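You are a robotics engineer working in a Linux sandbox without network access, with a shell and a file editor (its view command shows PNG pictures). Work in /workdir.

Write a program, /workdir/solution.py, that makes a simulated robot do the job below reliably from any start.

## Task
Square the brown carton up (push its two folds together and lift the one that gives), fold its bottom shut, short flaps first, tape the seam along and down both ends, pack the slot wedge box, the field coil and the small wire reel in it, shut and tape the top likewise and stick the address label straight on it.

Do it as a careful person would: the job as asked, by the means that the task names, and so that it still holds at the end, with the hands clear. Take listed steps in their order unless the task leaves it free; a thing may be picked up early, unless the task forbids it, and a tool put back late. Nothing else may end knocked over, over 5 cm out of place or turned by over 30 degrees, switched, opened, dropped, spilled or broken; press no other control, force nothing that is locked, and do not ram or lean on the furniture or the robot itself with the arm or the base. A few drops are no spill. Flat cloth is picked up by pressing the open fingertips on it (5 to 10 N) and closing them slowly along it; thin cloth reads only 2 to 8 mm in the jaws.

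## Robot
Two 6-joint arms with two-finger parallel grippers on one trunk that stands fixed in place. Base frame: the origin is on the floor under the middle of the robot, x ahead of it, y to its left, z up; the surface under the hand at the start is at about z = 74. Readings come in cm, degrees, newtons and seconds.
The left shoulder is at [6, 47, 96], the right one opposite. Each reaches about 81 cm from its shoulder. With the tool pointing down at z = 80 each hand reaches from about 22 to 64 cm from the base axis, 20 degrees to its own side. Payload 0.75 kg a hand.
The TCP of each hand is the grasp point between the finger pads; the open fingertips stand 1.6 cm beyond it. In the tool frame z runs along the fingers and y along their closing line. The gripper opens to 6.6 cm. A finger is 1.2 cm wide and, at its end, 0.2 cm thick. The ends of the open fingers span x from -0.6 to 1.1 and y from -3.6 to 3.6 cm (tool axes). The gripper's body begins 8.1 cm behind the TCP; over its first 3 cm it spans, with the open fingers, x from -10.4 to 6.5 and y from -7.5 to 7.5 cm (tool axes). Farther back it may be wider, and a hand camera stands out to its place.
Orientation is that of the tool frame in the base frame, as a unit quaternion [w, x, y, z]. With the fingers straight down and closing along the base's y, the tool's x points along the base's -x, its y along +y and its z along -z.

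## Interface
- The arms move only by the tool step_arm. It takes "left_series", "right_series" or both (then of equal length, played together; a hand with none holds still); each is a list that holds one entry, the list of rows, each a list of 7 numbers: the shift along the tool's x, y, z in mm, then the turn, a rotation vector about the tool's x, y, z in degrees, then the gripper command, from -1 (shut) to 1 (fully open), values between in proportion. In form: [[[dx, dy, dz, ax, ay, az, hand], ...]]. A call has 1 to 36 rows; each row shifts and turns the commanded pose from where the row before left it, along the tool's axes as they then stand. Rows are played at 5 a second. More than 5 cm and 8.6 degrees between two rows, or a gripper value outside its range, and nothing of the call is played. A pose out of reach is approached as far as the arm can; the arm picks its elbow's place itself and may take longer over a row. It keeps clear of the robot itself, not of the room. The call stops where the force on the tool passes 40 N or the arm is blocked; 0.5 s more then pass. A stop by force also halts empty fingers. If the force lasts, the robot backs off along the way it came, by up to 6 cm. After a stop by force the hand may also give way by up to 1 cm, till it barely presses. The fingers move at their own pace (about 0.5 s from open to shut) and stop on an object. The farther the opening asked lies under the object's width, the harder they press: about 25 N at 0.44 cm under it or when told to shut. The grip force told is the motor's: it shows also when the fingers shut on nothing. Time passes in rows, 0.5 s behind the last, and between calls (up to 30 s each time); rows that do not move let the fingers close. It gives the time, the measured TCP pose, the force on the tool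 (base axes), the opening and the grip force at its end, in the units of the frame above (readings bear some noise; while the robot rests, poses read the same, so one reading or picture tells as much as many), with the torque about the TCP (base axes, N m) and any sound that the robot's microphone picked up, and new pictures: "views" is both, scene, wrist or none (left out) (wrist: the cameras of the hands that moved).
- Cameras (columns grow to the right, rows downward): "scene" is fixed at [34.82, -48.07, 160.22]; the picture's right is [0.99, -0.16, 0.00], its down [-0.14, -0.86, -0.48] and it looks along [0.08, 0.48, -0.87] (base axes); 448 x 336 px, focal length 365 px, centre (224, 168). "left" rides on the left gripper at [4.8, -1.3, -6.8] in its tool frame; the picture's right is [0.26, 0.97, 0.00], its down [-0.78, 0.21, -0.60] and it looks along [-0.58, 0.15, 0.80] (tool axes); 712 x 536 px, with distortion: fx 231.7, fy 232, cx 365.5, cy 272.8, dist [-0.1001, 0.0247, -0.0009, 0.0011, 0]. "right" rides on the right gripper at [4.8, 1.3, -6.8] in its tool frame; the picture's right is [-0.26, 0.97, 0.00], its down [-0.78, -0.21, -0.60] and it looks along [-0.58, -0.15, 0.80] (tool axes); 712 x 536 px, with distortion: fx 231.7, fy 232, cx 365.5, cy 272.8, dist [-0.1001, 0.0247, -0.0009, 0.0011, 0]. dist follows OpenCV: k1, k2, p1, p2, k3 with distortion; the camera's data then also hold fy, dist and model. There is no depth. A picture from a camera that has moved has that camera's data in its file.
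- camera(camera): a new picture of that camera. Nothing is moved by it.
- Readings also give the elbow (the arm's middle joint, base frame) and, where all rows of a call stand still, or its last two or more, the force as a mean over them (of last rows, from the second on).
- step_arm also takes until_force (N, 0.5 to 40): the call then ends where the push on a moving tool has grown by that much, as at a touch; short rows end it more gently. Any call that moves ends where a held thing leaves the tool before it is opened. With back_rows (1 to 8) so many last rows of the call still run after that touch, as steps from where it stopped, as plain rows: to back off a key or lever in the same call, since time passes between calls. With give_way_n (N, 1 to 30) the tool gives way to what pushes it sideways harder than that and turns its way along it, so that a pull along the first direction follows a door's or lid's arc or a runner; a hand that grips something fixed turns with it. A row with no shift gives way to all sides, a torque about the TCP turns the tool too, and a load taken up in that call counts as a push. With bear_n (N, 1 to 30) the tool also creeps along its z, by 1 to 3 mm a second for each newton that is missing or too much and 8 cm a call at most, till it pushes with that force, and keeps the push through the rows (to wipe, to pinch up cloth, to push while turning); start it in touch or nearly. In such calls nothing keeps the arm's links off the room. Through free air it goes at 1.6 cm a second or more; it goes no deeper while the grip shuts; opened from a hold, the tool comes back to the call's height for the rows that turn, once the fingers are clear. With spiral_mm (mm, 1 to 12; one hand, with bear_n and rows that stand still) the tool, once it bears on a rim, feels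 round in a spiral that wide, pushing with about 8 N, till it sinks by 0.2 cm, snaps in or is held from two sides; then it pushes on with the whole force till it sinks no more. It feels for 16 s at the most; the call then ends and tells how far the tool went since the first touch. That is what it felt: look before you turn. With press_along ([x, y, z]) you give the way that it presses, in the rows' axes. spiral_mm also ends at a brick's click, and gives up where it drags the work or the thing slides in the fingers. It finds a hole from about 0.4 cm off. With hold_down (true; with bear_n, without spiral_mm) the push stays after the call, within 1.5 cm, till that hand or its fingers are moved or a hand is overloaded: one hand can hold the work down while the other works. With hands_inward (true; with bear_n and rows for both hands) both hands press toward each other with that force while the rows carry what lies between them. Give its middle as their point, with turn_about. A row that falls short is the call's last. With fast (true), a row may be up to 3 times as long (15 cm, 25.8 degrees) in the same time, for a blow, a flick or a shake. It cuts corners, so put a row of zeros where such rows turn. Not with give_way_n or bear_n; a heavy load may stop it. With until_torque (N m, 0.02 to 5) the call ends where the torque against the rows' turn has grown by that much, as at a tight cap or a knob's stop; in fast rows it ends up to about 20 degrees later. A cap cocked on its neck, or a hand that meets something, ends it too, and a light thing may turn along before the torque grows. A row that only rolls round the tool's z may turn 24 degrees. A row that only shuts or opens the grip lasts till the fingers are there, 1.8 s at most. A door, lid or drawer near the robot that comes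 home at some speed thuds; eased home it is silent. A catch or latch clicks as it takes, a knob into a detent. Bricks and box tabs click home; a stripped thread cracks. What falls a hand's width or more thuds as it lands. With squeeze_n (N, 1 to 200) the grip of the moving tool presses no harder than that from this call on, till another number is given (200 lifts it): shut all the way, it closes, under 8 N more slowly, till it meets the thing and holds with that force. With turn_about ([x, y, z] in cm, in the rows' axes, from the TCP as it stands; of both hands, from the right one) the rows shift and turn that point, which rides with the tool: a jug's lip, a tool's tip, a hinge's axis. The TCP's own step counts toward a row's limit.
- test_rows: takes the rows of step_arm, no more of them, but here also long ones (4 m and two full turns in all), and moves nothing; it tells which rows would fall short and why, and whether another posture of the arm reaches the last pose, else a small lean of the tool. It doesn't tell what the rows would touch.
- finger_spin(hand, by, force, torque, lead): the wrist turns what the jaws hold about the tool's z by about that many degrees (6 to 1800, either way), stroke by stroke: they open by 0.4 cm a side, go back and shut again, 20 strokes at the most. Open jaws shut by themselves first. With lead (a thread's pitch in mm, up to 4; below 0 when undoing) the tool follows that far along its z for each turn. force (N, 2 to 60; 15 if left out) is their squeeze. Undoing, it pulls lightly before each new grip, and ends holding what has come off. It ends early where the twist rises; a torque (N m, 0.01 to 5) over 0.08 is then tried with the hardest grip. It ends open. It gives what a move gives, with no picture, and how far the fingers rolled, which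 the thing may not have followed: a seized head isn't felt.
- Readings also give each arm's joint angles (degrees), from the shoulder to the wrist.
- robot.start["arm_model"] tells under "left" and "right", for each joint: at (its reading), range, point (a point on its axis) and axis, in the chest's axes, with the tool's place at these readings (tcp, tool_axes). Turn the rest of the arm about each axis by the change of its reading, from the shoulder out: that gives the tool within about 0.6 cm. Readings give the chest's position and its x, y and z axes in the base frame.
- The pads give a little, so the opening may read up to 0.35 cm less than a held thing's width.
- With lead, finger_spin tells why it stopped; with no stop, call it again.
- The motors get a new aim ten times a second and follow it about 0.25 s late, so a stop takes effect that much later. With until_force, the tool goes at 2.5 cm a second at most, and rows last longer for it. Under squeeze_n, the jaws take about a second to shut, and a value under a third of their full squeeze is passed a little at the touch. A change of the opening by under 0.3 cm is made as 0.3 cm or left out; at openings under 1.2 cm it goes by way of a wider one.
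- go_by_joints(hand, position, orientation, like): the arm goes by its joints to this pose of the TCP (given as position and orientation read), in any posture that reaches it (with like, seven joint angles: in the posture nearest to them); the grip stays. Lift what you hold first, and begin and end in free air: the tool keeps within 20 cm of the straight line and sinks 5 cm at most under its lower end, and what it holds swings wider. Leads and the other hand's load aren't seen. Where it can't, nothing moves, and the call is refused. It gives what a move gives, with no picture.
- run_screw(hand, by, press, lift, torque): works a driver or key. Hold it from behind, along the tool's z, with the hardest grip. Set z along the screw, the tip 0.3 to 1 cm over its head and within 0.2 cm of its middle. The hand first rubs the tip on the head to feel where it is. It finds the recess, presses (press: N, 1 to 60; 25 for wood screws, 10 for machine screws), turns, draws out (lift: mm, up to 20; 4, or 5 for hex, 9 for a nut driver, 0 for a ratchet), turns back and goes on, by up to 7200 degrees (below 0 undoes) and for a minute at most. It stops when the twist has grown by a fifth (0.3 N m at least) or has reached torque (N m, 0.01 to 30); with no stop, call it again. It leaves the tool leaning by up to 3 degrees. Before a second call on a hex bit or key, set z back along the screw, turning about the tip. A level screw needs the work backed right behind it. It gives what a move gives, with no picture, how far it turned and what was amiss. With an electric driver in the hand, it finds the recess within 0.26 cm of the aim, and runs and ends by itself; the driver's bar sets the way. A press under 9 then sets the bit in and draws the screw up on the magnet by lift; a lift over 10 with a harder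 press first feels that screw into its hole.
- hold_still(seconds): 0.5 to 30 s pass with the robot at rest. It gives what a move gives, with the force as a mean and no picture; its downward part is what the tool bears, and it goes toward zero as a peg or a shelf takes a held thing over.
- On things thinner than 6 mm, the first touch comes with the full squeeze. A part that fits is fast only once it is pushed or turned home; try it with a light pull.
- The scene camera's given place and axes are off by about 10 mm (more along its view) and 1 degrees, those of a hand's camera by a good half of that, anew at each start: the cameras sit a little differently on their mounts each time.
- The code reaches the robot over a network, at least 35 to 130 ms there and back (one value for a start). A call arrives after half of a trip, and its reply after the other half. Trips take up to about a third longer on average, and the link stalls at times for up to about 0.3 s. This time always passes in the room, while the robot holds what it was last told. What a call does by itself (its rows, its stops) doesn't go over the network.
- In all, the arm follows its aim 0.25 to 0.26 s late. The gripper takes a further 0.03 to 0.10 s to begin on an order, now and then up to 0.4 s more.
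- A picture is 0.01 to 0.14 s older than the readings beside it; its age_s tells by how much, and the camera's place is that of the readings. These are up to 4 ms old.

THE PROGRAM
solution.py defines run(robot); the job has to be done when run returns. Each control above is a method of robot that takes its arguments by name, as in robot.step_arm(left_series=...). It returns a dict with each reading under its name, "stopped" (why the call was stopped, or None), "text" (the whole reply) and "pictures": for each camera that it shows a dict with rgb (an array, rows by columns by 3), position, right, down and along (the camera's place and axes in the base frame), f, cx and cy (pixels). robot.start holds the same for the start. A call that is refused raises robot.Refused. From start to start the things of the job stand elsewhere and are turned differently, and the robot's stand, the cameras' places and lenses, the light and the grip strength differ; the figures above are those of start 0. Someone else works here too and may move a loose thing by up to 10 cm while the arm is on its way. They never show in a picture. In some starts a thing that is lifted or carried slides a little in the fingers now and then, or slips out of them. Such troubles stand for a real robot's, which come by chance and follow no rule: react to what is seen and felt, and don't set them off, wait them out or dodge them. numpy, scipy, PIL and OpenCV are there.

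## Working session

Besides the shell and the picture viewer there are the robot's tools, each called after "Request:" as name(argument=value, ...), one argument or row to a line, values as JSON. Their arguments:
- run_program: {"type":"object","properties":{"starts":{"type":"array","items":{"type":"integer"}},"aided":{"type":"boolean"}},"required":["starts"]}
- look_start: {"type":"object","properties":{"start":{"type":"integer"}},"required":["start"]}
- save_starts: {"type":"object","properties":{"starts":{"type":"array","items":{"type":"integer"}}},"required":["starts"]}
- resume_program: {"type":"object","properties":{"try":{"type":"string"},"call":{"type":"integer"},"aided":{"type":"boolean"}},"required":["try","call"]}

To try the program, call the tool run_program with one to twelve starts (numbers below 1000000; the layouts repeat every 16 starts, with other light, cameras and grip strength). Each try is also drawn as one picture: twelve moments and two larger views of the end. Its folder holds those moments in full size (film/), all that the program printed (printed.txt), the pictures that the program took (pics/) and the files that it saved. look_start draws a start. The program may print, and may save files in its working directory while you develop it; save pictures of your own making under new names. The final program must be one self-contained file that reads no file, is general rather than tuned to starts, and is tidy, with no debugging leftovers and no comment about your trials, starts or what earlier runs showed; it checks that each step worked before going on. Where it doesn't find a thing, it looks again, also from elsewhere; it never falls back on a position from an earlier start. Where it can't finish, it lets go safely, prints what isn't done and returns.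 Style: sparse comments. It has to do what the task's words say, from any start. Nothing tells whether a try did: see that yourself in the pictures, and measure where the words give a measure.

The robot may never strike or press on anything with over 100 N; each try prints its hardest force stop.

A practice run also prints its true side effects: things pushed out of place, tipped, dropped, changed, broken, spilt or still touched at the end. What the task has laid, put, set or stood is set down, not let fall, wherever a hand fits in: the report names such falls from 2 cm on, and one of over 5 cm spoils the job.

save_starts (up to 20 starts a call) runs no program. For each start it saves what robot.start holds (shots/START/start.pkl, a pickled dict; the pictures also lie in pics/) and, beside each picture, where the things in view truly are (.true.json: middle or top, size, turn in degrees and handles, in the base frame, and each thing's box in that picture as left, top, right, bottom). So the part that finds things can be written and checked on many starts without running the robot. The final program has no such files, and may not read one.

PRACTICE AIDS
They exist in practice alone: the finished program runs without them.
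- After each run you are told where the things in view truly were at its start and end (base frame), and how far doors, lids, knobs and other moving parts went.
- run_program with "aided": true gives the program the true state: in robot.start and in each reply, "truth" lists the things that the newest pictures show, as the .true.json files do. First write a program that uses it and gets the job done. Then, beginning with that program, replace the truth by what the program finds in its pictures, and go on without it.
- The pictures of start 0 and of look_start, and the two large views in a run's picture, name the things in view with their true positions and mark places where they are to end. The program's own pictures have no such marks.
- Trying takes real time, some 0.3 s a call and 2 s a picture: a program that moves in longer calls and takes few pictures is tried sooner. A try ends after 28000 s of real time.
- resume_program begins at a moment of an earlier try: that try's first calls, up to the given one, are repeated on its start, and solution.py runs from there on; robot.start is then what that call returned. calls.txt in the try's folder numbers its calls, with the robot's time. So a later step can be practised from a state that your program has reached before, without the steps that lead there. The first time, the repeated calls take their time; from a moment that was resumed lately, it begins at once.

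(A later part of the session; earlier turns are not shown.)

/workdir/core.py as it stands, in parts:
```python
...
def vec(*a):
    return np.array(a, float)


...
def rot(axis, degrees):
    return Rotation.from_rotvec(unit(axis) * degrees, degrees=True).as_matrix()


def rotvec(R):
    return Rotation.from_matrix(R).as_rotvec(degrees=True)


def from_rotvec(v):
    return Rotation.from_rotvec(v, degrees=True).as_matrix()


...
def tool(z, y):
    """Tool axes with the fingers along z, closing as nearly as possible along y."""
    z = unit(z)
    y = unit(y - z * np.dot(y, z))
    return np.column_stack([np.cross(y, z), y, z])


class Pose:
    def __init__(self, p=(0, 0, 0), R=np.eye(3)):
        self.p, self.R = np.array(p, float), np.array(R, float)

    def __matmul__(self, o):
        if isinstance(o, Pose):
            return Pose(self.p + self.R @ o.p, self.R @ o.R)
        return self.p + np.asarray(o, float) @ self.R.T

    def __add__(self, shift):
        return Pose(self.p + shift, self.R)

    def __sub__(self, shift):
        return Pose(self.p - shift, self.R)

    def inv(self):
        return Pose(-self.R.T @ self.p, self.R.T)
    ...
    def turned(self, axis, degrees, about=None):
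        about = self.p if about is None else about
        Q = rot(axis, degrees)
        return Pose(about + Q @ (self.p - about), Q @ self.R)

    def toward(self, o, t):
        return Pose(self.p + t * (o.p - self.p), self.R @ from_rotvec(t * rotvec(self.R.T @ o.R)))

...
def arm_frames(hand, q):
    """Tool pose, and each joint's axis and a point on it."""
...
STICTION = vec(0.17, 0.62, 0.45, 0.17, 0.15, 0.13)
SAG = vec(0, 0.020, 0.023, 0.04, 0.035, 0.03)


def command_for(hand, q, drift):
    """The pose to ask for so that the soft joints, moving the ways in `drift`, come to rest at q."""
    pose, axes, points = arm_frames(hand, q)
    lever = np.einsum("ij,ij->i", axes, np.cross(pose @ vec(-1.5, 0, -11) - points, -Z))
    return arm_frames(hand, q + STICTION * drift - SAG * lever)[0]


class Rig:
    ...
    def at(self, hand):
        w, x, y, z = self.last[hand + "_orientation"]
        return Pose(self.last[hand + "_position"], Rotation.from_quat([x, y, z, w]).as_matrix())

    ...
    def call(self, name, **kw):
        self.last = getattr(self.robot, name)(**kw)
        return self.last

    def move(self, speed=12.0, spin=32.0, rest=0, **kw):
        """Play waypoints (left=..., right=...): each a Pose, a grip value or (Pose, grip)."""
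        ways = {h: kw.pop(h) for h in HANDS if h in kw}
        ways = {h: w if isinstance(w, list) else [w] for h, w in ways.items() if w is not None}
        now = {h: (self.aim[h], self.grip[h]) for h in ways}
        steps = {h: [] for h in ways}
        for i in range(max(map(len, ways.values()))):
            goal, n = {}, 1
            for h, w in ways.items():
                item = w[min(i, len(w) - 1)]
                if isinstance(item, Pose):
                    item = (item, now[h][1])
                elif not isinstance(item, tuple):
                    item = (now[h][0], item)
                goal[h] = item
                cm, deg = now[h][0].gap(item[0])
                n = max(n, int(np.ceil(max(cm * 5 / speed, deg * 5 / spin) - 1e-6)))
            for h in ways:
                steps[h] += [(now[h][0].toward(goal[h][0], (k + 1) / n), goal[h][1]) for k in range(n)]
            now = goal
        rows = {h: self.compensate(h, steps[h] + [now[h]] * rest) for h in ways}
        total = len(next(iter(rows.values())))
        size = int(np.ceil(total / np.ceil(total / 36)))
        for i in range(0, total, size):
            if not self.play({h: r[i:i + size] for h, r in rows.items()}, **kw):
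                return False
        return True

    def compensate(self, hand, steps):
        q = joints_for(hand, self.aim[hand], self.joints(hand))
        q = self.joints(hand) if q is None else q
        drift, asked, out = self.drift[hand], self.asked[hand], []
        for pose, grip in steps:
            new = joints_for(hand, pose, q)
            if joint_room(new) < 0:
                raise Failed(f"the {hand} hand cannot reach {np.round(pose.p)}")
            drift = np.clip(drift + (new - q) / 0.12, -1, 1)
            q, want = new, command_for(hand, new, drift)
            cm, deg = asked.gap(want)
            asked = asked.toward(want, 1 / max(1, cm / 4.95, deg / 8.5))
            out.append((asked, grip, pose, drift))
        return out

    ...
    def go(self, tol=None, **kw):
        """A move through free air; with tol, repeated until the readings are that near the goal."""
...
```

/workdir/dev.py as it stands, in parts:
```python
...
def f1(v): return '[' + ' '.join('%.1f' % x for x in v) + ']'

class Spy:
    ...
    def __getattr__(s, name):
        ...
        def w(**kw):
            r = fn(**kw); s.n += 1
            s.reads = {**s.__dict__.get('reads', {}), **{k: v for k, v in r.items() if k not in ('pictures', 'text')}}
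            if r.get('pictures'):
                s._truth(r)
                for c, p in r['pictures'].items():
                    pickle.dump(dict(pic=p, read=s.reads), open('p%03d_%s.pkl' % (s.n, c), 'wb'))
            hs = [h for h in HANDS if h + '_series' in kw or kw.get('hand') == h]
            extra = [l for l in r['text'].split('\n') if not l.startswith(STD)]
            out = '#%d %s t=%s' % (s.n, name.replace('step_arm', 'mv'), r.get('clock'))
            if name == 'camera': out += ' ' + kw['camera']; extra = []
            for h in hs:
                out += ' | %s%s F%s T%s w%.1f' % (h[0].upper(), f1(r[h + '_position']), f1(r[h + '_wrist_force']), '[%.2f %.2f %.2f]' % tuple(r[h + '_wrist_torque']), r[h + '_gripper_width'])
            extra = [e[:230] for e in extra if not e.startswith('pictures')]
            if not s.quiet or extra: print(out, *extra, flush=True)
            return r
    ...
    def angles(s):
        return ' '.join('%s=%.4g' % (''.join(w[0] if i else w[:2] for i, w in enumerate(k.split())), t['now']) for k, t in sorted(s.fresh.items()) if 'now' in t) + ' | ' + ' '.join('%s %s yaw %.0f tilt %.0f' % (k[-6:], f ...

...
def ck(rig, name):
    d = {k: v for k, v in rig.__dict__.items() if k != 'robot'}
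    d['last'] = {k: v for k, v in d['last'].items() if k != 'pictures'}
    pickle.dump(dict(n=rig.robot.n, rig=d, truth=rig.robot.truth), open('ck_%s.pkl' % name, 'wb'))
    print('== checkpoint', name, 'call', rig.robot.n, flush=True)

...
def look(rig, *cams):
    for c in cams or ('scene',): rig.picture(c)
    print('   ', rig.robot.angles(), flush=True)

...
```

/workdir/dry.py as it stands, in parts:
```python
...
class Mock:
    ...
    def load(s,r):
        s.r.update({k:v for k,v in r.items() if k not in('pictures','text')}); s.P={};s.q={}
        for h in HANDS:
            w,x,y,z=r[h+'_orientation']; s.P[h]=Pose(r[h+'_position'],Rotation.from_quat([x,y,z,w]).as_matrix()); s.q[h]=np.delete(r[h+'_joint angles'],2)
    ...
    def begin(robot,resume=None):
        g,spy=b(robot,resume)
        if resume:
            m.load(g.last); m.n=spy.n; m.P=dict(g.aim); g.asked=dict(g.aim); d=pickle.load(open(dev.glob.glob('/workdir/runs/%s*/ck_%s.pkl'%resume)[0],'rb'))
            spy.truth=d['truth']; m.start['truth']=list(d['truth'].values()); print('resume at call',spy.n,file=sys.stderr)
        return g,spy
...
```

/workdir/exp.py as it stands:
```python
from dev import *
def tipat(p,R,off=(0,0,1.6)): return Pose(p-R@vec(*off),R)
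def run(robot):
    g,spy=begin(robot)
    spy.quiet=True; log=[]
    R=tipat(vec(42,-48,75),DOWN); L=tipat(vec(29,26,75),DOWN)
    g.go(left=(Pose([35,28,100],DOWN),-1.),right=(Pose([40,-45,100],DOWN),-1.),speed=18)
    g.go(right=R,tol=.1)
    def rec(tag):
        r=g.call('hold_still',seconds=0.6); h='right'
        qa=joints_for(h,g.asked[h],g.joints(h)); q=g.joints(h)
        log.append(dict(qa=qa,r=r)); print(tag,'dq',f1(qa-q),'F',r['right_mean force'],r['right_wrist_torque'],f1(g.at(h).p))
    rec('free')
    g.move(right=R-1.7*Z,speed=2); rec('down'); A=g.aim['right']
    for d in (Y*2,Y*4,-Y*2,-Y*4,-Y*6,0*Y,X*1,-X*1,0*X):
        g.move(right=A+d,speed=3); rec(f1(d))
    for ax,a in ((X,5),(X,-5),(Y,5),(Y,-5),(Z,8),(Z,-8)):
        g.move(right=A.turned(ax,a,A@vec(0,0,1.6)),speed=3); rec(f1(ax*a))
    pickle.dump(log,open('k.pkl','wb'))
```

```bash
cd /workdir && ls runs && ls runs/012* && cat runs/012*/printed.txt | cut -c1-260 | tail -40; python3 - <<EOF
import json
T={}
for c in ('scene','left','right'):
    for t in json.load(open(f'/workdir/shots/8/pics/000_{c}.true.json'))['things']: T[t['name']]=t
for k,t in T.items(): print({a:b for a,b in t.items() if a!='box'})
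EOF
```

```text
002_start11
003_start0
004_start10
005_start10
006_start10
007_start10
008_start10
009_start8
010_start1
010_start3
010_start8
011_start8
012_start8
013_start8
calls.txt
ck_b.pkl
film
film.png
p012_scene.pkl
p014_scene.pkl
p016_scene.pkl
p018_scene.pkl
p020_scene.pkl
p022_scene.pkl
p024_scene.pkl
p026_scene.pkl
p028_scene.pkl
p030_scene.pkl
p031_left.pkl
p032_right.pkl
pics
printed.txt
solution.py
#11 mv t=11.7 | L[45.5 19.7 76.3] F[9.2 -5.1 -9.1] T[0.03 -0.23 0.16] w0.0 | R[48.1 -21.0 76.8] F[12.1 6.0 -8.4] T[0.18 -0.39 -0.15] w0.0
#12 camera t=None scene
    babf=0 batf=0 baw=177.6 frbf=0 frtf=0.6 lebf=0 letf=-0.1 lew=2.4 | carton [47.1 5.5 74.2] yaw -87 tilt 1
#13 mv t=13.3 | L[46.0 18.3 76.2] F[-9.8 7.7 4.9] T[-0.03 0.20 -0.02] w0.0 | R[48.4 -19.9 77.1] F[-10.3 -8.2 5.4] T[0.23 0.21 0.17] w0.0
#14 camera t=None scene
    babf=0 batf=-0 baw=176.5 frbf=0 frtf=0.6 lebf=0 letf=-0.2 lew=3.5 | carton [47.8 6.6 74.2] yaw -88 tilt 0
#15 mv t=14.3 | R[48.4 -19.9 77.5] F[0.0 -3.5 -8.0] T[0.14 -0.42 -0.14] w0.0
#16 camera t=None scene
    babf=0 batf=-0 baw=176.4 frbf=0 frtf=0.6 lebf=0 letf=-0.2 lew=3.6 | carton [47.9 6.6 74.3] yaw -88 tilt 1
#17 mv t=15.5 | R[48.5 -19.9 78.7] F[0.0 -2.1 -8.4] T[0.06 -0.27 -0.23] w0.0
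#18 camera t=None scene
    babf=0 batf=-0 baw=176.3 frbf=-0 frtf=0.6 lebf=0 letf=-0.2 lew=3.7 | carton [47.9 6.6 74.7] yaw -88 tilt 3
#19 mv t=16.7 | R[48.5 -19.7 80.2] F[-0.3 -3.6 -8.0] T[-0.04 -0.13 -0.20] w0.0
#20 camera t=None scene
    babf=0 batf=-0 baw=176.3 frbf=-0 frtf=0.6 lebf=0 letf=-0.2 lew=3.7 | carton [47.9 6.6 75.1] yaw -88 tilt 5
#21 mv t=18.1 | R[48.6 -19.4 82.0] F[0.4 -5.3 -8.3] T[0.00 -0.01 -0.12] w0.0
#22 camera t=None scene
    babf=0 batf=-0 baw=176.3 frbf=0 frtf=0.6 lebf=0 letf=-0.2 lew=3.7 | carton [48.0 6.7 75.6] yaw -88 tilt 8
#23 mv t=19.7 | R[49.0 -18.8 84.4] F[0.2 -8.6 -7.5] T[0.00 0.27 0.49] w0.0
#24 camera t=None scene
    babf=0 batf=-0 baw=176.4 frbf=0.2 frtf=0.6 lebf=0 letf=-0.2 lew=3.7 | carton [48.2 6.9 76.3] yaw -87 tilt 12
#25 mv t=21.7 | R[49.9 -17.5 87.6] F[-0.5 -14.9 -3.2] T[-0.06 0.40 0.71] w0.0
#26 camera t=None scene
    babf=0 batf=0 baw=176.4 frbf=0.4 frtf=0.6 lebf=-0 letf=-0.2 lew=3.7 | carton [48.8 7.6 77.3] yaw -86 tilt 17
#27 mv t=24.1 | R[52.0 -15.2 91.2] F[-10.2 -24.5 5.0] T[-0.07 0.09 -0.04] w0.0
#28 camera t=None scene
    babf=0 batf=0 baw=176.4 frbf=0.4 frtf=0.6 lebf=-0 letf=-0.2 lew=3.7 ribf=-0 | carton [49.7 9.1 78.3] yaw -82 tilt 23
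#29 mv t=25.3 | R[52.6 -15.2 90.9] F[15.2 6.5 0.2] T[-0.23 0.10 0.11] w0.0 stopped in row 3 (right hand): the arm was blocked (hand on something outside); the commanded pose is now the measured one
#30 camera t=None scene
    babf=0 batf=0 baw=176.4 frbf=0.3 frtf=0.5 lebf=-0 letf=-0.2 lew=3.6 ribf=-0 | carton [49.9 9.2 78.2] yaw -82 tilt 23
== checkpoint b call 30
#31 camera t=None left
#32 camera t=None right
    babf=0 baw=176.4 frbf=0.3 frtf=0.5 lebf=-0 letf=-0.2 lew=3.6 ribf=-0 riw=3.6 | carton [49.9 9.2 78.2] yaw -82 tilt 23
{'name': 'brown carton', 'centre': [46.4, 6.7, 74.2], 'size': [21.0, 10.1, 0.4], 'yaw': -86.0, 'tilt': 0, 'foot_top_z': [74.0, 74.3]}
{'name': 'slot wedge box', 'centre': [42.7, 32.4, 76.1], 'size': [8.5, 4.2, 3.0], 'yaw': -86.0, 'tilt': 0, 'foot_top_z': [74.6, 77.6]}
{'name': 'brown carton inside', 'top': [42.0, 6.4, 81.8], 'size': [19.8, 13.8], 'yaw': -86.0}
{'name': 'field coil', 'centre': [51.3, 37.8, 76.2], 'size': [5.2, 4.2, 3.2], 'yaw': -86.0, 'tilt': 0, 'foot_top_z': [74.6, 77.8]}
{'name': 'small wire reel', 'centre': [52.0, 28.0, 76.5], 'size': [5.2, 5.2, 3.8], 'yaw': -86.0, 'tilt': 0, 'foot_top_z': [74.6, 78.4]}
{'name': 'address label', 'centre': [35.3, -33.2, 81.5], 'size': [6.0, 10.0, 0.0], 'yaw': -82.0, 'tilt': 0, 'foot_top_z': [81.4, 81.6]}
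{'name': 'packing board', 'centre': [47.5, 32.7, 74.3], 'size': [19.0, 18.0, 0.6], 'yaw': -86.0, 'tilt': 0, 'foot_top_z': [74.0, 74.6]}
{'name': 'brown carton back bottom flap', 'centre': [38.6, -8.8, 75.1], 'handles': [[35.9, -12.4, 75.1]], 'moves': 'turns', 'axis': [0.07, -1.0, 0.0], 'pivot': [42.5, -8.6, 75.1], 'now': 0.0, 'shut_open': [90.0, 0.0]}
{'name': 'brown carton back wall', 'centre': [47.5, -8.2, 75.1], 'moves': 'turns', 'axis': [-1.0, -0.07, 0.0], 'pivot': [48.2, -18.7, 74.9], 'now': 178.0, 'shut_open': [90.0, 0.0]}
{'name': 'brown carton front bottom flap', 'centre': [37.6, 6.1, 74.2], 'handles': [[34.4, 9.3, 74.2]], 'moves': 'turns', 'axis': [-0.07, 1.0, 0.0], 'pivot': [41.4, 6.4, 74.2], 'now': 0.0, 'shut_open': [90.0, 0.0]}
{'name': 'brown carton left bottom flap', 'centre': [37.8, 9.2, 74.8], 'handles': [[35.0, 6.5, 74.9]], 'moves': 'turns', 'axis': [0.07, -1.0, 0.03], 'pivot': [41.6, 9.4, 74.8], 'now': 0.0, 'shut_open': [90.0, 0.0]}
{'name': 'brown carton left wall', 'centre': [46.2, 9.8, 74.8], 'moves': 'turns', 'axis': [-1.0, -0.07, 0.0], 'pivot': [46.8, 2.3, 74.9], 'now': 2.0, 'shut_open': [90.0, 0.0]}
{'name': 'label feeder', 'centre': [38.6, -32.7, 77.7], 'size': [12.0, 11.8, 7.5], 'yaw': -82.0, 'tilt': 0, 'foot_top_z': [74.0, 81.5]}
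{'name': 'brown carton back top flap', 'centre': [56.4, -7.6, 75.1], 'handles': [[59.3, -7.4, 75.1]], 'moves': 'turns', 'axis': [-0.07, 1.0, 0.0], 'pivot': [52.6, -7.8, 75.1], 'now': 0.0, 'shut_open': [90.0, 0.0]}
{'name': 'brown carton left top flap', 'centre': [54.7, 10.4, 74.8], 'handles': [[57.7, 10.6, 74.8]], 'moves': 'turns', 'axis': [-0.07, 1.0, -0.03], 'pivot': [50.9, 10.1, 74.8], 'now': 0.0, 'shut_open': [90.0, 0.0]}
{'name': 'brown carton front top flap', 'centre': [55.3, 7.4, 74.2], 'handles': [[58.3, 7.6, 74.2]], 'moves': 'turns', 'axis': [0.07, -1.0, 0.0], 'pivot': [51.5, 7.1, 74.2], 'now': 0.0, 'shut_open': [90.0, 0.0]}
```

View /workdir/start0/pics/000_scene.png

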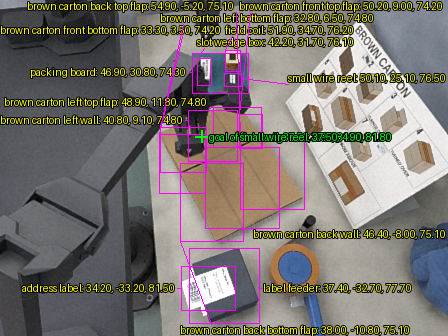

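```bash
cd /workdir && python3 - <<EOF
from dev import *
np.set_printoptions(precision=2)
L=pickle.load(open('runs/013_start8/k.pkl','rb'))
D=[];T=[]
for l in L:
    r=l['r']; q=np.delete(r['right_joint angles'],2); P,ax,pt=arm_frames('right',q)
    F=np.array(r['right_mean force']); M=np.array(r['right_wrist_torque'])*100
    tau=np.einsum('ij,ij->i',ax,np.cross(P.p-pt,F)+M)
    D.append(l['qa']-q);T.append(tau); print(D[-1],np.round(tau))
D=np.array(D);T=np.array(T)
for j in range(6):
    A=np.c_[T[:,j],np.ones(len(T))]; c=np.linalg.lstsq(A,D[:,j],rcond=None)[0]; print(j,'deg per Nm',c[0]*100,'off',c[1],'res',np.std(A@c-D[:,j]))
EOF
sed -n 1,60p runs/012_start8/solution.py
```

```text
[-0.08 -0.9  -0.88  0.19 -0.01  0.11] [  7. 207. 216. -11.  43. -10.]
[ 0.38  0.76 -0.2  -0.19 -1.42  0.54] [ -28. -696.  -47.   -7.  209.    2.]
[ 3.26  0.86 -0.2   0.71 -1.4   1.62] [-381. -727.  -11. -128.  237.   -3.]
[ 5.93  0.78 -0.7   2.01 -1.69  1.29] [-738. -620.  143. -268.  325.  -11.]
[-2.93  0.88 -0.9  -1.29 -0.99 -0.19] [ 381. -403.  399.  120.  331.   -0.]
[-5.88  0.92 -1.23 -1.89 -0.8  -1.34] [ 758. -484.  477.  259.  400.    6.]
[-0.17 -0.14 -0.88 -0.08  0.1  -0.23] [ -2.  -8.  73. -12.  31.  -6.]
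[ 0.68  1.06 -0.24  0.33 -0.12 -0.06] [-132. -719. -494.  -48.  -52.   -5.]
[ 0.62  1.24 -1.82  0.13 -1.26 -0.02] [-105. -456.  560.  -55.  456.  -16.]
[ 0.11 -0.15 -0.09  0.03  0.63 -0.1 ] [ -58. -270. -599.  -28. -246.   -8.]
[ 0.12  1.26 -1.84  0.13 -0.32 -0.21] [ -67. -464.  404.  -23.  361.   -3.]
[-0.05  1.2  -1.38  0.07 -0.5  -0.07] [ -12. -592.  308.  -34.  341.  -10.]
[ 0.27  0.6  -0.94 -0.18 -0.6   0.01] [ -84. -425.  136.  -10.  206.    8.]
[-0.28  1.26 -1.74 -0.03 -0.32 -0.19] [  24. -470.  398.   -7.  374.  -12.]
[ 0.25  0.16 -0.77  0.2  -0.92 -0.4 ] [ -65. -428. -121.  -33.   73.  -11.]
[-0.13  1.16 -1.64 -0.06 -0.42 -0.92] [ -24. -499.  366.   15.  344.   15.]
[ 0.17  1.16 -1.44 -0.07 -0.72  1.04] [ -39. -638.  174.  -42.  306.  -23.]
0 deg per Nm -0.7867196585871088 off -0.12851145381370677 res 0.20419054574479198
1 deg per Nm -0.20349420509224256 off -0.2081658211209708 res 0.35396163152621557
2 deg per Nm -0.15141969212880807 off -0.7824192767965772 res 0.32432142842113154
3 deg per Nm -0.7432601730611981 off -0.13663714263069454 res 0.14700135582769994
4 deg per Nm -0.19899903368382402 off -0.19560274710552855 res 0.46773666589227186
5 deg per Nm -3.6566774821391084 off -0.13443742801600375 res 0.6294970308378041
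import sys; sys.path.insert(0,'/workdir')
from exp import run
```

```bash
cd /workdir && python3 - <<'EOF'
s=open('core.py').read()
s=s.replace('''class Pose:
    def __init__(self, p=(0, 0, 0), R=np.eye(3)):
        self.p, self.R = np.array(p, float), np.array(R, float)
''','''class Pose:
    """A place and axes; for a hand also the force it is to push with there."""

    def __init__(self, p=(0, 0, 0), R=np.eye(3), push=(0, 0, 0)):
        self.p, self.R, self.push = np.array(p, float), np.array(R, float), np.array(push, float)

    def pushing(self, force):
        return Pose(self.p, self.R, force)
''')
s=s.replace("return Pose(self.p + shift, self.R)","return Pose(self.p + shift, self.R, self.push)")
s=s.replace("return Pose(self.p - shift, self.R)","return Pose(self.p - shift, self.R, self.push)")
s=s.replace("return Pose(about + Q @ (self.p - about), Q @ self.R)","return Pose(about + Q @ (self.p - about), Q @ self.R, self.push)")
s=s.replace("return Pose(self.p + t * (o.p - self.p), self.R @ from_rotvec(t * rotvec(self.R.T @ o.R)))","return Pose(self.p + t * (o.p - self.p), self.R @ from_rotvec(t * rotvec(self.R.T @ o.R)),\n                    self.push + t * (o.push - self.push))")
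s=s.replace('''SAG = vec(0, 0.020, 0.023, 0.04, 0.035, 0.03)


def command_for(hand, q, drift):''','''SAG = vec(0, 0.020, 0.023, 0.04, 0.035, 0.03)
GIVE = vec(0.787, 0.2, 0.2, 0.743, 0.35, 1.5) / 100


def command_for(hand, q, drift, push=(0, 0, 0)):''')
s=s.replace('''    return arm_frames(hand, q + STICTION * drift - SAG * lever)[0]''','''    torque = np.einsum("ij,ij->i", axes, np.cross(pose @ vec(0, 0, 1.6) - points, push))
    return arm_frames(hand, q + STICTION * drift - SAG * lever + GIVE * torque)[0]''')
s=s.replace("q, want = new, command_for(hand, new, drift)","q, want = new, command_for(hand, new, drift, pose.push)")
s=s.replace("n = max(n, int(np.ceil(max(cm * 5 / speed, deg * 5 / spin) - 1e-6)))","newtons = np.linalg.norm(item[0].push - now[h][0].push)\n                n = max(n, int(np.ceil(max(cm * 5 / speed, deg * 5 / spin, newtons / 5) - 1e-6)))")
open('core.py','w').write(s)
EOF
cat > exp.py <<'EOF'
from dev import *
def tipat(p,R,off=(0,0,1.6)): return Pose(p-R@vec(*off),R)
def run(robot):
    g,spy=begin(robot)
    t=spy.truth['brown carton']; c=vec(*t['centre']); u=rot(Z,t['yaw'])@X; v=np.cross(Z,u); c[2]=74
    A=c-10.5*u; C=c+25.3*u
    def ori(out,lean=12):
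        R=tool(-Z,-u); R=rot(np.cross(Z,out),28)@R; return rot(u,lean)@R
    RL,RR=ori(-u),ori(u)
    L=tipat(A-1.0*u,RL); R=tipat(C+1.0*u,RR)
    g.go(left=([L+8*Z][0],-1.),right=(R+12*Z,-1.),speed=18)
    g.go(left=L+1.2*Z,right=R+1.2*Z,tol=.15)
    g.move(left=L-.5*Z,right=R-.5*Z,speed=2,rest=2)
    zl,zr=g.at('left').p[2],g.at('right').p[2]
    L.p[2]=zl; R.p[2]=zr
    print('touch',zl,zr)
    for hl,hr in ((.4,.9),(0,.9),(0,.6),(.3,.6),(0,1.1)):
        g.go(left=L+(hl+.2)*Z,right=R+hr*Z,tol=.1,speed=4)
        l=L+1.0*u+hl*Z; r=R-1.0*u+hr*Z
        g.move(left=l+.2*Z,right=r,speed=3)
        dn=-12*Z if hl==0 else 0*Z
        g.move(left=l.pushing(dn),speed=3)
        print('--',hl,hr)
        for F in (14,28):
            g.move(left=l.pushing(dn+F*u),right=r.pushing(-F*u),rest=2); look(g)
        if abs(spy.truth['left wall']['now'])>8: break
        g.move(left=l+.3*Z,right=r)
        t=spy.truth['brown carton']; c2=vec(*t['centre']); d=(c2-c)@u*u; c=c+d; L=L+d; R=R+d
    ck(g,'a'); look(g,'left','right')
EOF
python3 dry.py 8
```

```text
dry ok: calls 45 rows 132
```

Request:
run_program(
  starts=[8],
  aided=true,
)

```text
start 8: the program ran to its end; ended at 58 s after 60 calls; force stops 2, the hardest at 40 N; side effects: pk gun was pushed out of place; pk carton back bottom is still touched; pk label feed is still touched; picture: runs/014_start8/film.png
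truly, at the start (base frame, cm): brown carton middle [46.4, 6.7, 74.2], turned -86.0 degrees; slot wedge box middle [42.7, 32.4, 76.1], turned -86.0 degrees; brown carton inside top [42.0, 6.4, 81.8], turned -86.0 degrees; field coil middle [51.3, 37.8, 76.2], turned -86.0 degrees; small wire reel middle [52.0, 28.0, 76.5], turned -86.0 degrees; address label middle [35.3, -33.2, 81.5], turned -82.0 degrees; packing board middle [47.5, 32.7, 74.3], turned -86.0 degrees; brown carton back bottom flap middle [38.6, -8.8, 75.1], turned to 0.0 degrees (shut 90.0, open 0.0); brown carton back wall middle [47.5, -8.2, 75.1], turned to 178.0 degrees (shut 90.0, open 0.0); brown carton front bottom flap middle [37.6, 6.1, 74.2], turned to 0.0 degrees (shut 90.0, open 0.0); brown carton left bottom flap middle [37.8, 9.2, 74.8], turned to 0.0 degrees (shut 90.0, open 0.0); brown carton left wall middle [46.2, 9.8, 74.8], turned to 2.0 degrees (shut 90.0, open 0.0); label feeder middle [38.6, -32.7, 77.7], turned -82.0 degrees; brown carton back top flap middle [56.4, -7.6, 75.1], turned to 0.0 degrees (shut 90.0, open 0.0); brown carton left top flap middle [54.7, 10.4, 74.8], turned to 0.0 degrees (shut 90.0, open 0.0); brown carton front top flap middle [55.3, 7.4, 74.2], turned to 0.0 degrees (shut 90.0, open 0.0)
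truly, at the end (base frame, cm): brown carton middle [53.3, -7.1, 74.3], turned -91.0 degrees; brown carton inside top [48.9, -7.1, 82.0], turned -91.0 degrees; field coil middle [51.3, 37.8, 76.2], turned -86.0 degrees; small wire reel middle [52.0, 28.0, 76.5], turned -86.0 degrees; address label middle [34.5, -37.1, 81.5], turned -101.0 degrees; brown carton back bottom flap middle [44.3, -21.9, 75.1], turned to -0.7 degrees (shut 90.0, open 0.0); brown carton back wall middle [53.1, -22.1, 75.0], turned to 178.0 degrees (shut 90.0, open 0.0); brown carton left bottom flap middle [44.9, -4.0, 75.0], turned to -0.0 degrees (shut 90.0, open 0.0); label feeder middle [37.8, -37.7, 77.7], turned -101.0 degrees; brown carton left wall middle [53.4, -4.1, 75.0], turned to 2.0 degrees (shut 90.0, open 0.0); brown carton front bottom flap middle [44.5, -6.9, 74.4], turned to 0.2 degrees (shut 90.0, open 0.0); brown carton back top flap middle [62.0, -22.2, 75.0], turned to 0.3 degrees (shut 90.0, open 0.0); blue tape gun middle [57.8, -41.6, 76.9], turned 60.0 degrees; brown carton left top flap middle [61.9, -4.2, 75.0], turned to 0.0 degrees (shut 90.0, open 0.0); brown carton front top flap middle [62.2, -7.2, 74.4], turned to 0.4 degrees (shut 90.0, open 0.0); packing board middle [47.5, 32.7, 74.3], turned -86.0 degrees
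truly, parts that move: brown carton back bottom flap turns from 90 (shut) to 0 (open) degrees: 0 at the start, -0.7 to 0.2 on the way, -0.7 at the end; brown carton back wall turns from 90 (shut) to 0 (open) degrees: 178 at the start, 178 to 178 on the way, 178 at the end; brown carton front bottom flap turns from 90 (shut) to 0 (open) degrees: 0 at the start, 0 to 0.2 on the way, 0.2 at the end; brown carton left bottom flap turns from 90 (shut) to 0 (open) degrees: 0 at the start, 0 to 0 on the way, -0 at the end; brown carton left wall turns from 90 (shut) to 0 (open) degrees: 2 at the start, 2 to 2 on the way, 2 at the end; brown carton back top flap turns from 90 (shut) to 0 (open) degrees: 0 at the start, 0 to 0.4 on the way, 0.3 at the end; brown carton left top flap turns from 90 (shut) to 0 (open) degrees: 0 at the start, 0 to 0 on the way, 0 at the end; brown carton front top flap turns from 90 (shut) to 0 (open) degrees: 0 at the start, 0 to 0.4 on the way, 0.4 at the end

    babf=-0.2 batf=0 baw=178 frbf=0.1 frtf=0.1 lebf=0 letf=0 lew=2 | carton [45.2 -1.8 74.5] yaw -73 tilt 2 pe gun [56.9 -39.2 76.9] yaw 92 tilt 0
#45 mv t=45.5 | L[45.0 9.7 76.8] F[-1.3 20.9 4.3] T[0.23 0.51 -0.16] w0.0 | R[48.0 -24.7 77.2] F[5.3 -10.0 7.8] T[-0.04 0.43 0.70] w0.0
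#46 camera t=None scene
    babf=0.2 batf=0 baw=178 frbf=0.2 frtf=0.2 lebf=-0 letf=0 lew=2 | carton [44.9 -2.7 74.5] yaw -72 tilt 2 pe gun [56.9 -39.2 76.9] yaw 92 tilt 0
#47 mv t=47.3 | L[45.9 11.2 76.6] F[9.5 -6.9 -7.7] T[-0.03 0.01 0.09] w0.0 | R[49.8 -28.2 77.1] F[-1.4 4.5 7.5] T[0.16 -0.03 -0.17] w0.0
#48 mv t=48.9 | L[46.0 9.5 76.1] F[-8.9 7.1 5.1] T[-0.08 -0.22 0.15] w0.0 | R[49.3 -32.0 77.0] F[15.5 10.2 -9.7] T[-0.33 -0.03 -0.43] w0.0
#49 mv t=50.0 | L[45.8 9.7 76.1] F[9.6 -7.2 -7.4] T[0.04 0.16 -0.02] w0.0 | R[49.3 -31.9 77.1] F[17.9 2.7 -10.5] T[0.04 0.33 0.11] w0.0
#50 mv t=51.0 | L[45.8 9.7 76.1] F[6.1 -3.4 -6.8] T[-0.04 -0.09 0.12] w0.0 | R[48.9 -31.3 77.2] F[4.5 -4.6 -10.0] T[0.08 -0.13 0.20] w0.1
#51 mv t=51.9 | L[45.8 9.5 76.2] F[4.7 -3.2 -6.3] T[0.00 0.12 -0.01] w0.0 | R[48.6 -28.9 77.8] F[10.3 -1.6 -5.9] T[-0.05 0.36 0.61] w0.0
#52 mv t=52.8 | L[46.2 8.7 76.5] F[-8.8 7.6 3.9] T[-0.11 -0.21 0.13] w0.0 | R[48.4 -27.9 77.7] F[-1.2 -0.5 4.1] T[0.12 0.22 0.24] w0.0
#53 mv t=54.1 | L[46.1 8.8 76.0] F[-10.0 8.2 17.6] T[0.02 -0.01 -0.06] w0.0
-- 0 1.1
#54 mv t=55.7 | L[46.0 8.6 76.1] F[-5.2 17.7 15.7] T[0.18 0.44 -0.22] w0.0 | R[46.9 -24.8 77.8] F[-4.5 -2.8 4.1] T[-0.10 -0.07 0.16] w0.0
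#55 camera t=None scene
    babf=-0.6 batf=0.3 baw=178 frbf=0.2 frtf=0.4 lebf=-0 letf=0 lew=2 | carton [53.6 -6.7 74.2] yaw -93 tilt 0 pe gun [57.8 -41.6 76.9] yaw 60 tilt 0
#56 mv t=56.9 | L[44.9 7.0 76.1] F[4.4 -4.7 0.7] T[0.10 0.19 -0.16] w0.0 | R[46.4 -23.5 78.0] F[3.0 0.4 -0.3] T[0.10 0.15 -0.02] w0.0 stopped in row 3 (left hand): the force on the tool passed its limit at 40 N (the readings are from after the stop); the commanded pose is now the measured one
#57 camera t=None scene
    babf=-0.6 batf=0.3 baw=178 frbf=0.2 frtf=0.4 lebf=-0 letf=0 lew=2 | carton [53.6 -6.7 74.2] yaw -93 tilt 0 pe gun [57.8 -41.6 76.9] yaw 60 tilt 0
#58 mv t=58.2 | L[46.1 9.6 76.2] F[10.0 -7.2 -8.0] T[-0.02 0.29 -0.05] w0.0 | R[48.1 -28.4 77.4] F[4.3 4.9 -0.2] T[-0.02 0.35 0.10] w0.0
== checkpoint a call 58
#59 camera t=None left
#60 camera t=None right
    babf=-0.7 batf=0.3 baw=178 frbf=0.2 frtf=0.4 lebf=-0 letf=0 lew=2 | carton [53.3 -7.1 74.3] yaw -91 tilt 1 pe gun [57.8 -41.6 76.9] yaw 60 tilt 0
```

```bash
cd /workdir && sed -i 's/T\[[^]]*\]//g' runs/014*/printed.txt && cut -c1-200 runs/014*/printed.txt | head -48
```

```text
#1 mv t=1.8 | L[45.0 19.0 83.3] F[1.7 -0.3 3.7]  w0.0 | R[48.1 -20.6 87.2] F[2.1 -0.1 4.5]  w0.0
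#2 mv t=3.4 | L[45.2 18.9 76.3] F[-6.8 3.9 4.7]  w0.0 | R[47.8 -20.2 76.6] F[-6.4 -3.0 5.1]  w0.0
#3 mv t=4.1 | L[45.3 19.0 76.4] F[-0.3 -0.4 -8.5]  w0.0 | R[48.1 -20.2 76.6] F[-9.2 -2.8 3.0]  w0.0
#4 mv t=4.9 | L[45.3 18.8 76.5] F[3.6 -3.0 -7.5]  w0.0 | R[47.9 -20.3 76.5] F[6.0 1.9 0.4]  w0.0
#5 mv t=5.6 | R[48.0 -20.5 76.5] F[-4.3 -0.5 -3.7]  w0.0
#6 mv t=7.8 | L[45.8 19.1 76.0] F[0.4 0.3 -0.3]  w0.0 | R[48.2 -20.2 76.5] F[-2.4 -1.6 3.1]  w0.0 stopped in row 7 (right hand): the force on the tool passed its limit at 40 N (the readings are from a
touch 76.03 76.45
#7 mv t=8.8 | L[44.8 18.7 76.7] F[7.0 -3.5 -8.4]  w0.0 | R[47.8 -20.5 77.1] F[10.1 4.8 -9.0]  w0.0
#8 mv t=9.5 | L[45.2 18.8 76.8] F[-6.2 3.7 3.7]  w0.0 | R[47.8 -20.3 77.3] F[0.8 0.4 -6.9]  w0.0
#9 mv t=10.2 | L[45.3 18.9 76.7] F[-6.4 2.9 5.4]  w0.0 | R[48.0 -20.2 77.4] F[-1.6 -1.2 -3.8]  w0.0
#10 mv t=11.0 | L[45.2 18.9 76.6] F[-7.1 2.9 3.0]  w0.0
#11 mv t=12.0 | L[45.4 17.9 76.7] F[-8.2 5.1 5.7]  w0.0 | R[48.0 -19.2 77.6] F[-9.3 -4.4 5.1]  w0.0
#12 mv t=12.9 | L[45.5 17.8 76.7] F[-6.2 4.5 7.1]  w0.0
-- 0.4 0.9
#13 mv t=14.5 | L[43.4 14.7 76.8] F[-6.3 3.7 2.1]  w0.0 | R[45.7 -15.6 77.8] F[-5.4 -4.1 1.6]  w0.0
#14 camera t=None scene
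    babf=0 batf=0 baw=178 frbf=0.1 frtf=0.1 lebf=0 letf=0 lew=2 | carton [46.2 4.5 74.2] yaw -81 tilt 0
#15 mv t=16.1 | L[41.3 11.9 77.2] F[-4.8 3.2 -1.9]  w0.0 | R[43.0 -12.0 78.1] F[-4.6 -2.6 1.2]  w0.0
#16 camera t=None scene
    babf=0 batf=0 baw=178 frbf=0.1 frtf=0.1 lebf=0 letf=0 lew=2 | carton [46.2 4.5 74.2] yaw -81 tilt 0
#17 mv t=18.1 | L[45.4 17.5 76.8] F[9.6 -4.5 -5.4]  w0.0 | R[48.4 -18.8 77.9] F[2.5 0.6 3.1]  w0.0
#18 mv t=19.4 | L[45.4 16.8 76.3] F[-7.2 5.8 5.1]  w0.0 | R[48.2 -22.7 77.3] F[11.5 4.0 -9.1]  w0.0
#19 mv t=20.2 | R[48.1 -22.6 77.3] F[3.2 0.0 -7.7]  w0.0
#20 mv t=20.9 | R[48.2 -22.5 77.4] F[-2.4 -2.7 -3.4]  w0.0
#21 mv t=21.9 | L[45.6 15.8 76.2] F[-7.4 5.7 4.3]  w0.0 | R[48.1 -21.3 77.6] F[-9.1 -4.6 4.9]  w0.0
#22 mv t=23.1 | L[45.6 15.7 76.0] F[-8.1 7.9 20.8]  w0.0
-- 0 0.9
#23 mv t=24.6 | L[44.0 13.4 76.0] F[-0.2 5.2 10.6]  w0.0 | R[46.1 -17.4 77.9] F[-8.7 -4.2 2.6]  w0.0
#24 camera t=None scene
    babf=0 batf=0 baw=178 frbf=0.1 frtf=0.1 lebf=0 letf=0 lew=2 | carton [45.5 1.4 74.2] yaw -78 tilt 0
#25 mv t=26.2 | L[43.4 12.6 76.0] F[-0.4 14.7 8.2]  w0.0 | R[43.5 -14.0 78.2] F[-3.8 -3.3 1.8]  w0.0
#26 camera t=None scene
    babf=-0 batf=0 baw=178 frbf=0.1 frtf=0.1 lebf=0 letf=0 lew=2 | carton [45.2 0.8 74.2] yaw -76 tilt 0
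#27 mv t=28.2 | L[45.5 15.3 76.3] F[9.0 -6.0 -9.4]  w0.0 | R[48.6 -20.8 77.9] F[1.1 -0.4 2.8]  w0.0
#28 mv t=30.0 | L[45.7 13.1 76.3] F[-7.7 6.1 3.9]  w0.0 | R[48.4 -26.0 77.1] F[11.1 4.2 -8.2]  w0.0
#29 mv t=30.9 | R[48.4 -26.1 77.0] F[8.9 3.0 -8.4]  w0.0
#30 mv t=31.8 | L[46.1 12.7 76.1] F[-6.8 7.3 4.8]  w0.0 | R[48.4 -25.0 77.2] F[-8.7 -3.3 4.3]  w0.0
#31 mv t=33.0 | L[46.2 12.6 76.0] F[-5.6 9.0 21.7]  w0.0
-- 0 0.6
#32 mv t=34.6 | L[46.1 12.6 76.0] F[-8.6 21.1 19.4]  w0.0 | R[47.5 -22.4 77.6] F[-2.0 -5.1 2.3]  w0.0
#33 camera t=None scene
    babf=-0.3 batf=0 baw=178 frbf=0.1 frtf=0.1 lebf=0 letf=0 lew=2 | carton [45.8 0.4 74.5] yaw -79 tilt 2 pe gun [56.9 -39.2 76.9] yaw 92 tilt 0
#34 mv t=36.0 | L[46.2 12.5 76.1] F[1.3 -1.0 1.0]  w0.0 | R[45.5 -18.9 77.9] F[0.7 1.4 -0.6]  w0.0 stopped in row 5 (left hand): the arm was blocked (hand on something outside); the commanded pose is 
#35 camera t=None scene
    babf=-0.2 batf=0 baw=178 frbf=0.1 frtf=0.1 lebf=0 letf=0 lew=2 | carton [45.8 0.3 74.5] yaw -79 tilt 2
#36 mv t=37.4 | L[45.5 12.5 76.2] F[8.3 -7.0 -7.8]  w0.0 | R[47.0 -22.4 77.4] F[7.0 16.5 3.1]  w0.0
#37 mv t=38.3 | L[45.4 12.9 76.4] F[8.5 -6.8 -8.4]  w0.0 | R[47.9 -25.3 77.5] F[12.5 13.7 -6.8]  w0.0
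#38 mv t=39.1 | L[45.7 12.7 76.7] F[-7.0 5.2 1.9]  w0.0 | R[48.0 -25.4 77.4] F[3.6 14.2 7.3]  w0.0
```

```bash
cd /workdir && python3 - <<'EOF'
s=open('dev.py').read()
s=s.replace("""' | %s%s F%s T%s w%.1f' % (h[0].upper(), f1(r[h + '_position']), f1(r[h + '_wrist_force']), '[%.2f %.2f %.2f]' % tuple(r[h + '_wrist_torque']), r[h + '_gripper_width'])""",
"""' | %s%s F[%.0f %.0f %.0f] w%.1f' % (h[0].upper(), f1(r[h + '_position']), *r[h + '_wrist_force'], r[h + '_gripper_width'])""")
s=s.replace("if not s.quiet or extra: print","if (not s.quiet and name != 'camera') or extra: print")
s=s.replace("for k, t in sorted(s.fresh.items()) if 'now' in t)","for k, t in sorted(s.fresh.items()) if 'now' in t and abs(t['now']) > .9)")
s=s.replace("print('   ', rig.robot.angles(), flush=True)","print('   #%d' % rig.robot.n, rig.robot.angles(), flush=True)")
s=s.replace("extra = [e[:230]","extra = [e[:150]")
open('dev.py','w').write(s)
EOF
cat > exp.py <<'EOF'
from dev import *
def tipat(p,R,off=(0,0,1.6)): return Pose(p-R@vec(*off),R)
def flat(spy):
    t=spy.truth['brown carton']; c=vec(*t['centre']); c[2]=74; return Pose(c,rot(Z,t['yaw']))
def run(robot):
    g,spy=begin(robot)
    B=flat(spy); T=Pose([35,7.4,74],rot(Z,-90))
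    def hands(B,h):
        return [tipat(B@vec(s,-2,h),rot(B.R[:,0],12)@tool(-Z,-B.R[:,0])) for s in (-6,19)]
    l,r=hands(B,.9)
    g.go(left=(l+4*Z,-1.),right=(r+4*Z,-1.),speed=18)
    g.move(left=[l,l.pushing(-6*Z)],right=[r,r.pushing(-6*Z)],speed=6)
    l,r=hands(T,.9)
    g.move(left=l.pushing(-6*Z),right=r.pushing(-6*Z),speed=6)
    g.go(left=l+4*Z,right=r+4*Z); look(g)
    B=flat(spy); u=B.R[:,0]; A=B@vec(-10.5,0,0); C=B@vec(25.3,0,0)
    def ori(out,tilt): return rot(np.cross(Z,out),tilt)@tool(-Z,-u)
    L=tipat(A-1.5*u,ori(-u,30)); R=tipat(C+1.5*u,ori(u,10))
    g.go(left=[L+4*Z,L+1.2*Z],right=[R+4*Z,R+1.2*Z])
    g.move(left=[L+.3*Z,L.pushing(-5*Z)],right=[R+.3*Z,R.pushing(-5*Z)],speed=3,rest=1)
    L.p[2]=g.at('left').p[2]; R.p[2]=g.at('right').p[2]
    l=L+1.5*u+.15*Z; r=R-1.5*u+.2*Z
    g.move(left=[L+.15*Z,l],right=[R+.2*Z,r],speed=3); look(g); ck(g,'a')
    dn=-8*Z
    for F,up in ((6,0),(6,.6),(6,1.5),(12,1.5),(18,1.5),(24,1.5),(28,1.5),(28,3)):
        print('--',F,up)
        ok=g.move(left=l.pushing(dn+F*u),right=(r+up*Z).pushing(-F*u),rest=1,speed=3); look(g)
        if not ok or spy.truth['left wall']['now']>20: break
    ck(g,'b'); look(g,'left','right')
EOF
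python3 dry.py 8
```

```text
dry ok: calls 27 rows 68
```

Request:
run_program(
  starts=[8],
  aided=true,
)

```text
start 8: the program ran to its end; ended at 20 s after 23 calls; force stops 1, the hardest at 40 N; side effects: pk carton is still touched; pk carton left is still touched; picture: runs/015_start8/film.png
truly, at the start (base frame, cm): brown carton middle [46.4, 6.7, 74.2], turned -86.0 degrees; slot wedge box middle [42.7, 32.4, 76.1], turned -86.0 degrees; brown carton inside top [42.0, 6.4, 81.8], turned -86.0 degrees; field coil middle [51.3, 37.8, 76.2], turned -86.0 degrees; small wire reel middle [52.0, 28.0, 76.5], turned -86.0 degrees; address label middle [35.3, -33.2, 81.5], turned -82.0 degrees; packing board middle [47.5, 32.7, 74.3], turned -86.0 degrees; brown carton back bottom flap middle [38.6, -8.8, 75.1], turned to 0.0 degrees (shut 90.0, open 0.0); brown carton back wall middle [47.5, -8.2, 75.1], turned to 178.0 degrees (shut 90.0, open 0.0); brown carton front bottom flap middle [37.6, 6.1, 74.2], turned to 0.0 degrees (shut 90.0, open 0.0); brown carton left bottom flap middle [37.8, 9.2, 74.8], turned to 0.0 degrees (shut 90.0, open 0.0); brown carton left wall middle [46.2, 9.8, 74.8], turned to 2.0 degrees (shut 90.0, open 0.0); label feeder middle [38.6, -32.7, 77.7], turned -82.0 degrees; brown carton back top flap middle [56.4, -7.6, 75.1], turned to 0.0 degrees (shut 90.0, open 0.0); brown carton left top flap middle [54.7, 10.4, 74.8], turned to 0.0 degrees (shut 90.0, open 0.0); brown carton front top flap middle [55.3, 7.4, 74.2], turned to 0.0 degrees (shut 90.0, open 0.0)
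truly, at the end (base frame, cm): brown carton middle [35.7, 7.5, 74.2], turned -91.0 degrees; slot wedge box middle [42.7, 32.4, 76.1], turned -86.0 degrees; brown carton inside top [31.2, 7.6, 81.9], turned -91.0 degrees; field coil middle [51.3, 37.8, 76.2], turned -86.0 degrees; small wire reel middle [52.0, 28.0, 76.5], turned -86.0 degrees; address label middle [35.3, -33.2, 81.5], turned -82.0 degrees; brown carton right wall middle [35.4, -10.5, 75.0], turned to 5.3 degrees (shut 90.0, open 0.0); brown carton left wall middle [35.7, 10.6, 75.3], turned to 5.3 degrees (shut 90.0, open 0.0); brown carton back wall middle [35.5, -7.4, 76.0], turned to 174.7 degrees (shut 90.0, open 0.0); brown carton left bottom flap middle [27.2, 10.7, 75.3], turned to 0.0 degrees (shut 90.0, open 0.0); brown carton right bottom flap middle [27.0, -10.3, 75.0], turned to 0.1 degrees (shut 90.0, open 0.0); brown carton left top flap middle [44.2, 10.5, 75.3], turned to 0.0 degrees (shut 90.0, open 0.0); brown carton back bottom flap middle [26.6, -7.3, 76.0], turned to 0.0 degrees (shut 90.0, open 0.0); brown carton front bottom flap middle [26.8, 7.7, 74.3], turned to 0.1 degrees (shut 90.0, open 0.0); brown carton back top flap middle [44.4, -7.5, 76.0], turned to 0.0 degrees (shut 90.0, open 0.0); brown carton front top flap middle [44.5, 7.4, 74.2], turned to 0.0 degrees (shut 90.0, open 0.0)
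truly, parts that move: brown carton back bottom flap turns from 90 (shut) to 0 (open) degrees: 0 at the start, 0 to 0 on the way, 0 at the end; brown carton back wall turns from 90 (shut) to 0 (open) degrees: 178 at the start, 173.7 to 178 on the way, 174.7 at the end; brown carton front bottom flap turns from 90 (shut) to 0 (open) degrees: 0 at the start, 0 to 0.1 on the way, 0.1 at the end; brown carton left bottom flap turns from 90 (shut) to 0 (open) degrees: 0 at the start, 0 to 0 on the way, 0 at the end; brown carton left wall turns from 90 (shut) to 0 (open) degrees: 2 at the start, 2 to 6.3 on the way, 5.3 at the end; brown carton back top flap turns from 90 (shut) to 0 (open) degrees: 0 at the start, 0 to 0 on the way, 0 at the end; brown carton left top flap turns from 90 (shut) to 0 (open) degrees: 0 at the start, 0 to 0 on the way, 0 at the end; brown carton front top flap turns from 90 (shut) to 0 (open) degrees: 0 at the start, 0 to 0 on the way, 0 at the end
#1 mv t=2.2 | L[43.3 12.4 80.4] F[-8 8 3] w0.0 | R[45.5 -12.6 80.7] F[-1 -1 4] w0.0
#2 mv t=3.9 | L[43.8 12.5 76.5] F[-2 0 12] w0.0 | R[45.5 -12.6 76.9] F[-0 1 22] w0.0
#3 mv t=6.7 | L[33.3 13.6 76.5] F[8 -8 2] w0.0 | R[33.6 -11.8 77.0] F[10 8 7] w0.0
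#4 mv t=7.6 | L[32.8 13.3 80.2] F[0 0 -8] w0.0 | R[32.3 -11.7 80.0] F[-0 -1 -7] w0.0
   #5 baw=178 lew=2 | carton [35.4 7.4 74.2] yaw -91 tilt 0
#6 mv t=9.9 | L[35.5 20.5 76.6] F[-4 2 4] w0.0 | R[35.0 -19.8 76.8] F[-0 0 4] w0.0
#7 mv t=11.3 | L[36.0 20.2 75.8] F[-7 9 21] w0.0 | R[34.9 -19.7 75.8] F[-10 -10 20] w0.0
#8 mv t=12.7 | L[36.0 19.4 75.8] F[-8 13 10] w0.0 | R[35.1 -18.9 76.0] F[-10 -14 8] w0.0
   #9 baw=178 lew=2 | carton [35.6 7.5 74.2] yaw -91 tilt 0
== checkpoint a call 9
-- 6 0
#10 mv t=13.9 | L[36.0 19.4 75.8] F[-11 19 18] w0.0 | R[35.1 -18.9 76.0] F[-5 -16 8] w0.0
   #11 baw=178 lew=2 | carton [35.6 7.5 74.2] yaw -91 tilt 0
-- 6 0.6
#12 mv t=14.9 | L[36.0 19.4 75.8] F[-8 17 18] w0.0 | R[35.2 -18.9 76.2] F[2 -9 -11] w0.0
   #13 baw=178 lew=2 | carton [35.6 7.6 74.3] yaw -91 tilt 0
-- 6 1.5
#14 mv t=16.1 | L[36.0 19.4 75.8] F[-7 16 17] w0.0 | R[35.1 -18.8 77.1] F[0 -10 -10] w0.0
   #15 baw=177.8 lew=2.2 | carton [35.6 7.6 74.5] yaw -91 tilt 1
-- 12 1.5
#16 mv t=17.5 | L[36.0 19.4 75.8] F[-6 24 18] w0.0 | R[35.1 -18.8 77.1] F[2 -14 -7] w0.0
   #17 baw=173.8 lew=6.2 | carton [35.6 7.6 74.2] yaw -91 tilt 0
-- 18 1.5
#18 mv t=18.7 | L[36.0 19.4 75.8] F[-6 27 16] w0.0 | R[35.1 -18.8 77.2] F[-2 -24 -7] w0.0
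   #19 baw=173.7 lew=6.3 | carton [35.6 7.6 74.2] yaw -91 tilt 0
-- 24 1.5
#20 mv t=20.0 | L[36.1 19.4 75.8] F[4 -1 2] w0.0 | R[35.2 -18.8 77.2] F[-0 0 -1] w0.0 stopped in row 3 (left hand): the force on the tool passed its limit at 40 N (the readings are from after the stop); the commanded pose is now the mea
   #21 baw=174.6 lew=5.4 | carton [35.7 7.5 74.3] yaw -91 tilt 0
== checkpoint b call 21
   #23 baw=174.6 lew=5.4 riw=5.4 | carton [35.7 7.5 74.3] yaw -91 tilt 0
```

```bash
cd /workdir
cat > exp.py <<'EOF'
from dev import *
def tipat(p,R,off=(0,0,1.6)): return Pose(p-R@vec(*off),R)
def flat(spy):
    t=spy.truth['brown carton']; c=vec(*t['centre']); c[2]=74; return Pose(c,rot(Z,t['yaw']))
def run(robot):
    g,spy=begin(robot,('015','a'))
    B=flat(spy); u=B.R[:,0]; v=B.R[:,1]
    l,r=g.aim['left'],g.aim['right']; dn=-8*Z
    g.move(left=l.pushing(dn+12*u),right=[r.pushing(-12*u),(r+1.5*Z).pushing(-12*u),(r+3*Z).pushing(-10*u)],speed=3); look(g)
    def arc(a): return 14.8*((np.cos(np.radians(a))-1)*u+(np.sin(np.radians(a))-.035)*Z)
    l2=l.turned(v,-16,l@vec(0,0,1.6))
    for a,F,ll in ((20,6,l),(35,2,l),(50,0,l2),(70,0,l2),(85,0,l2),(92,0,l2)):
        g.move(left=ll.pushing(dn+F*u),right=(r+arc(a)).pushing(-F*u),speed=5); look(g)
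    ck(g,'a')
    g.move(right=[g.aim['right']+u*4],speed=3); look(g)
    g.move(right=[g.aim['right']+u*6],speed=3); look(g)
    g.call('hold_still',seconds=5); look(g,'scene','left','right')
EOF
python3 dry.py 8
```

```text
dry ok: calls 31 rows 48resume at call 9
```

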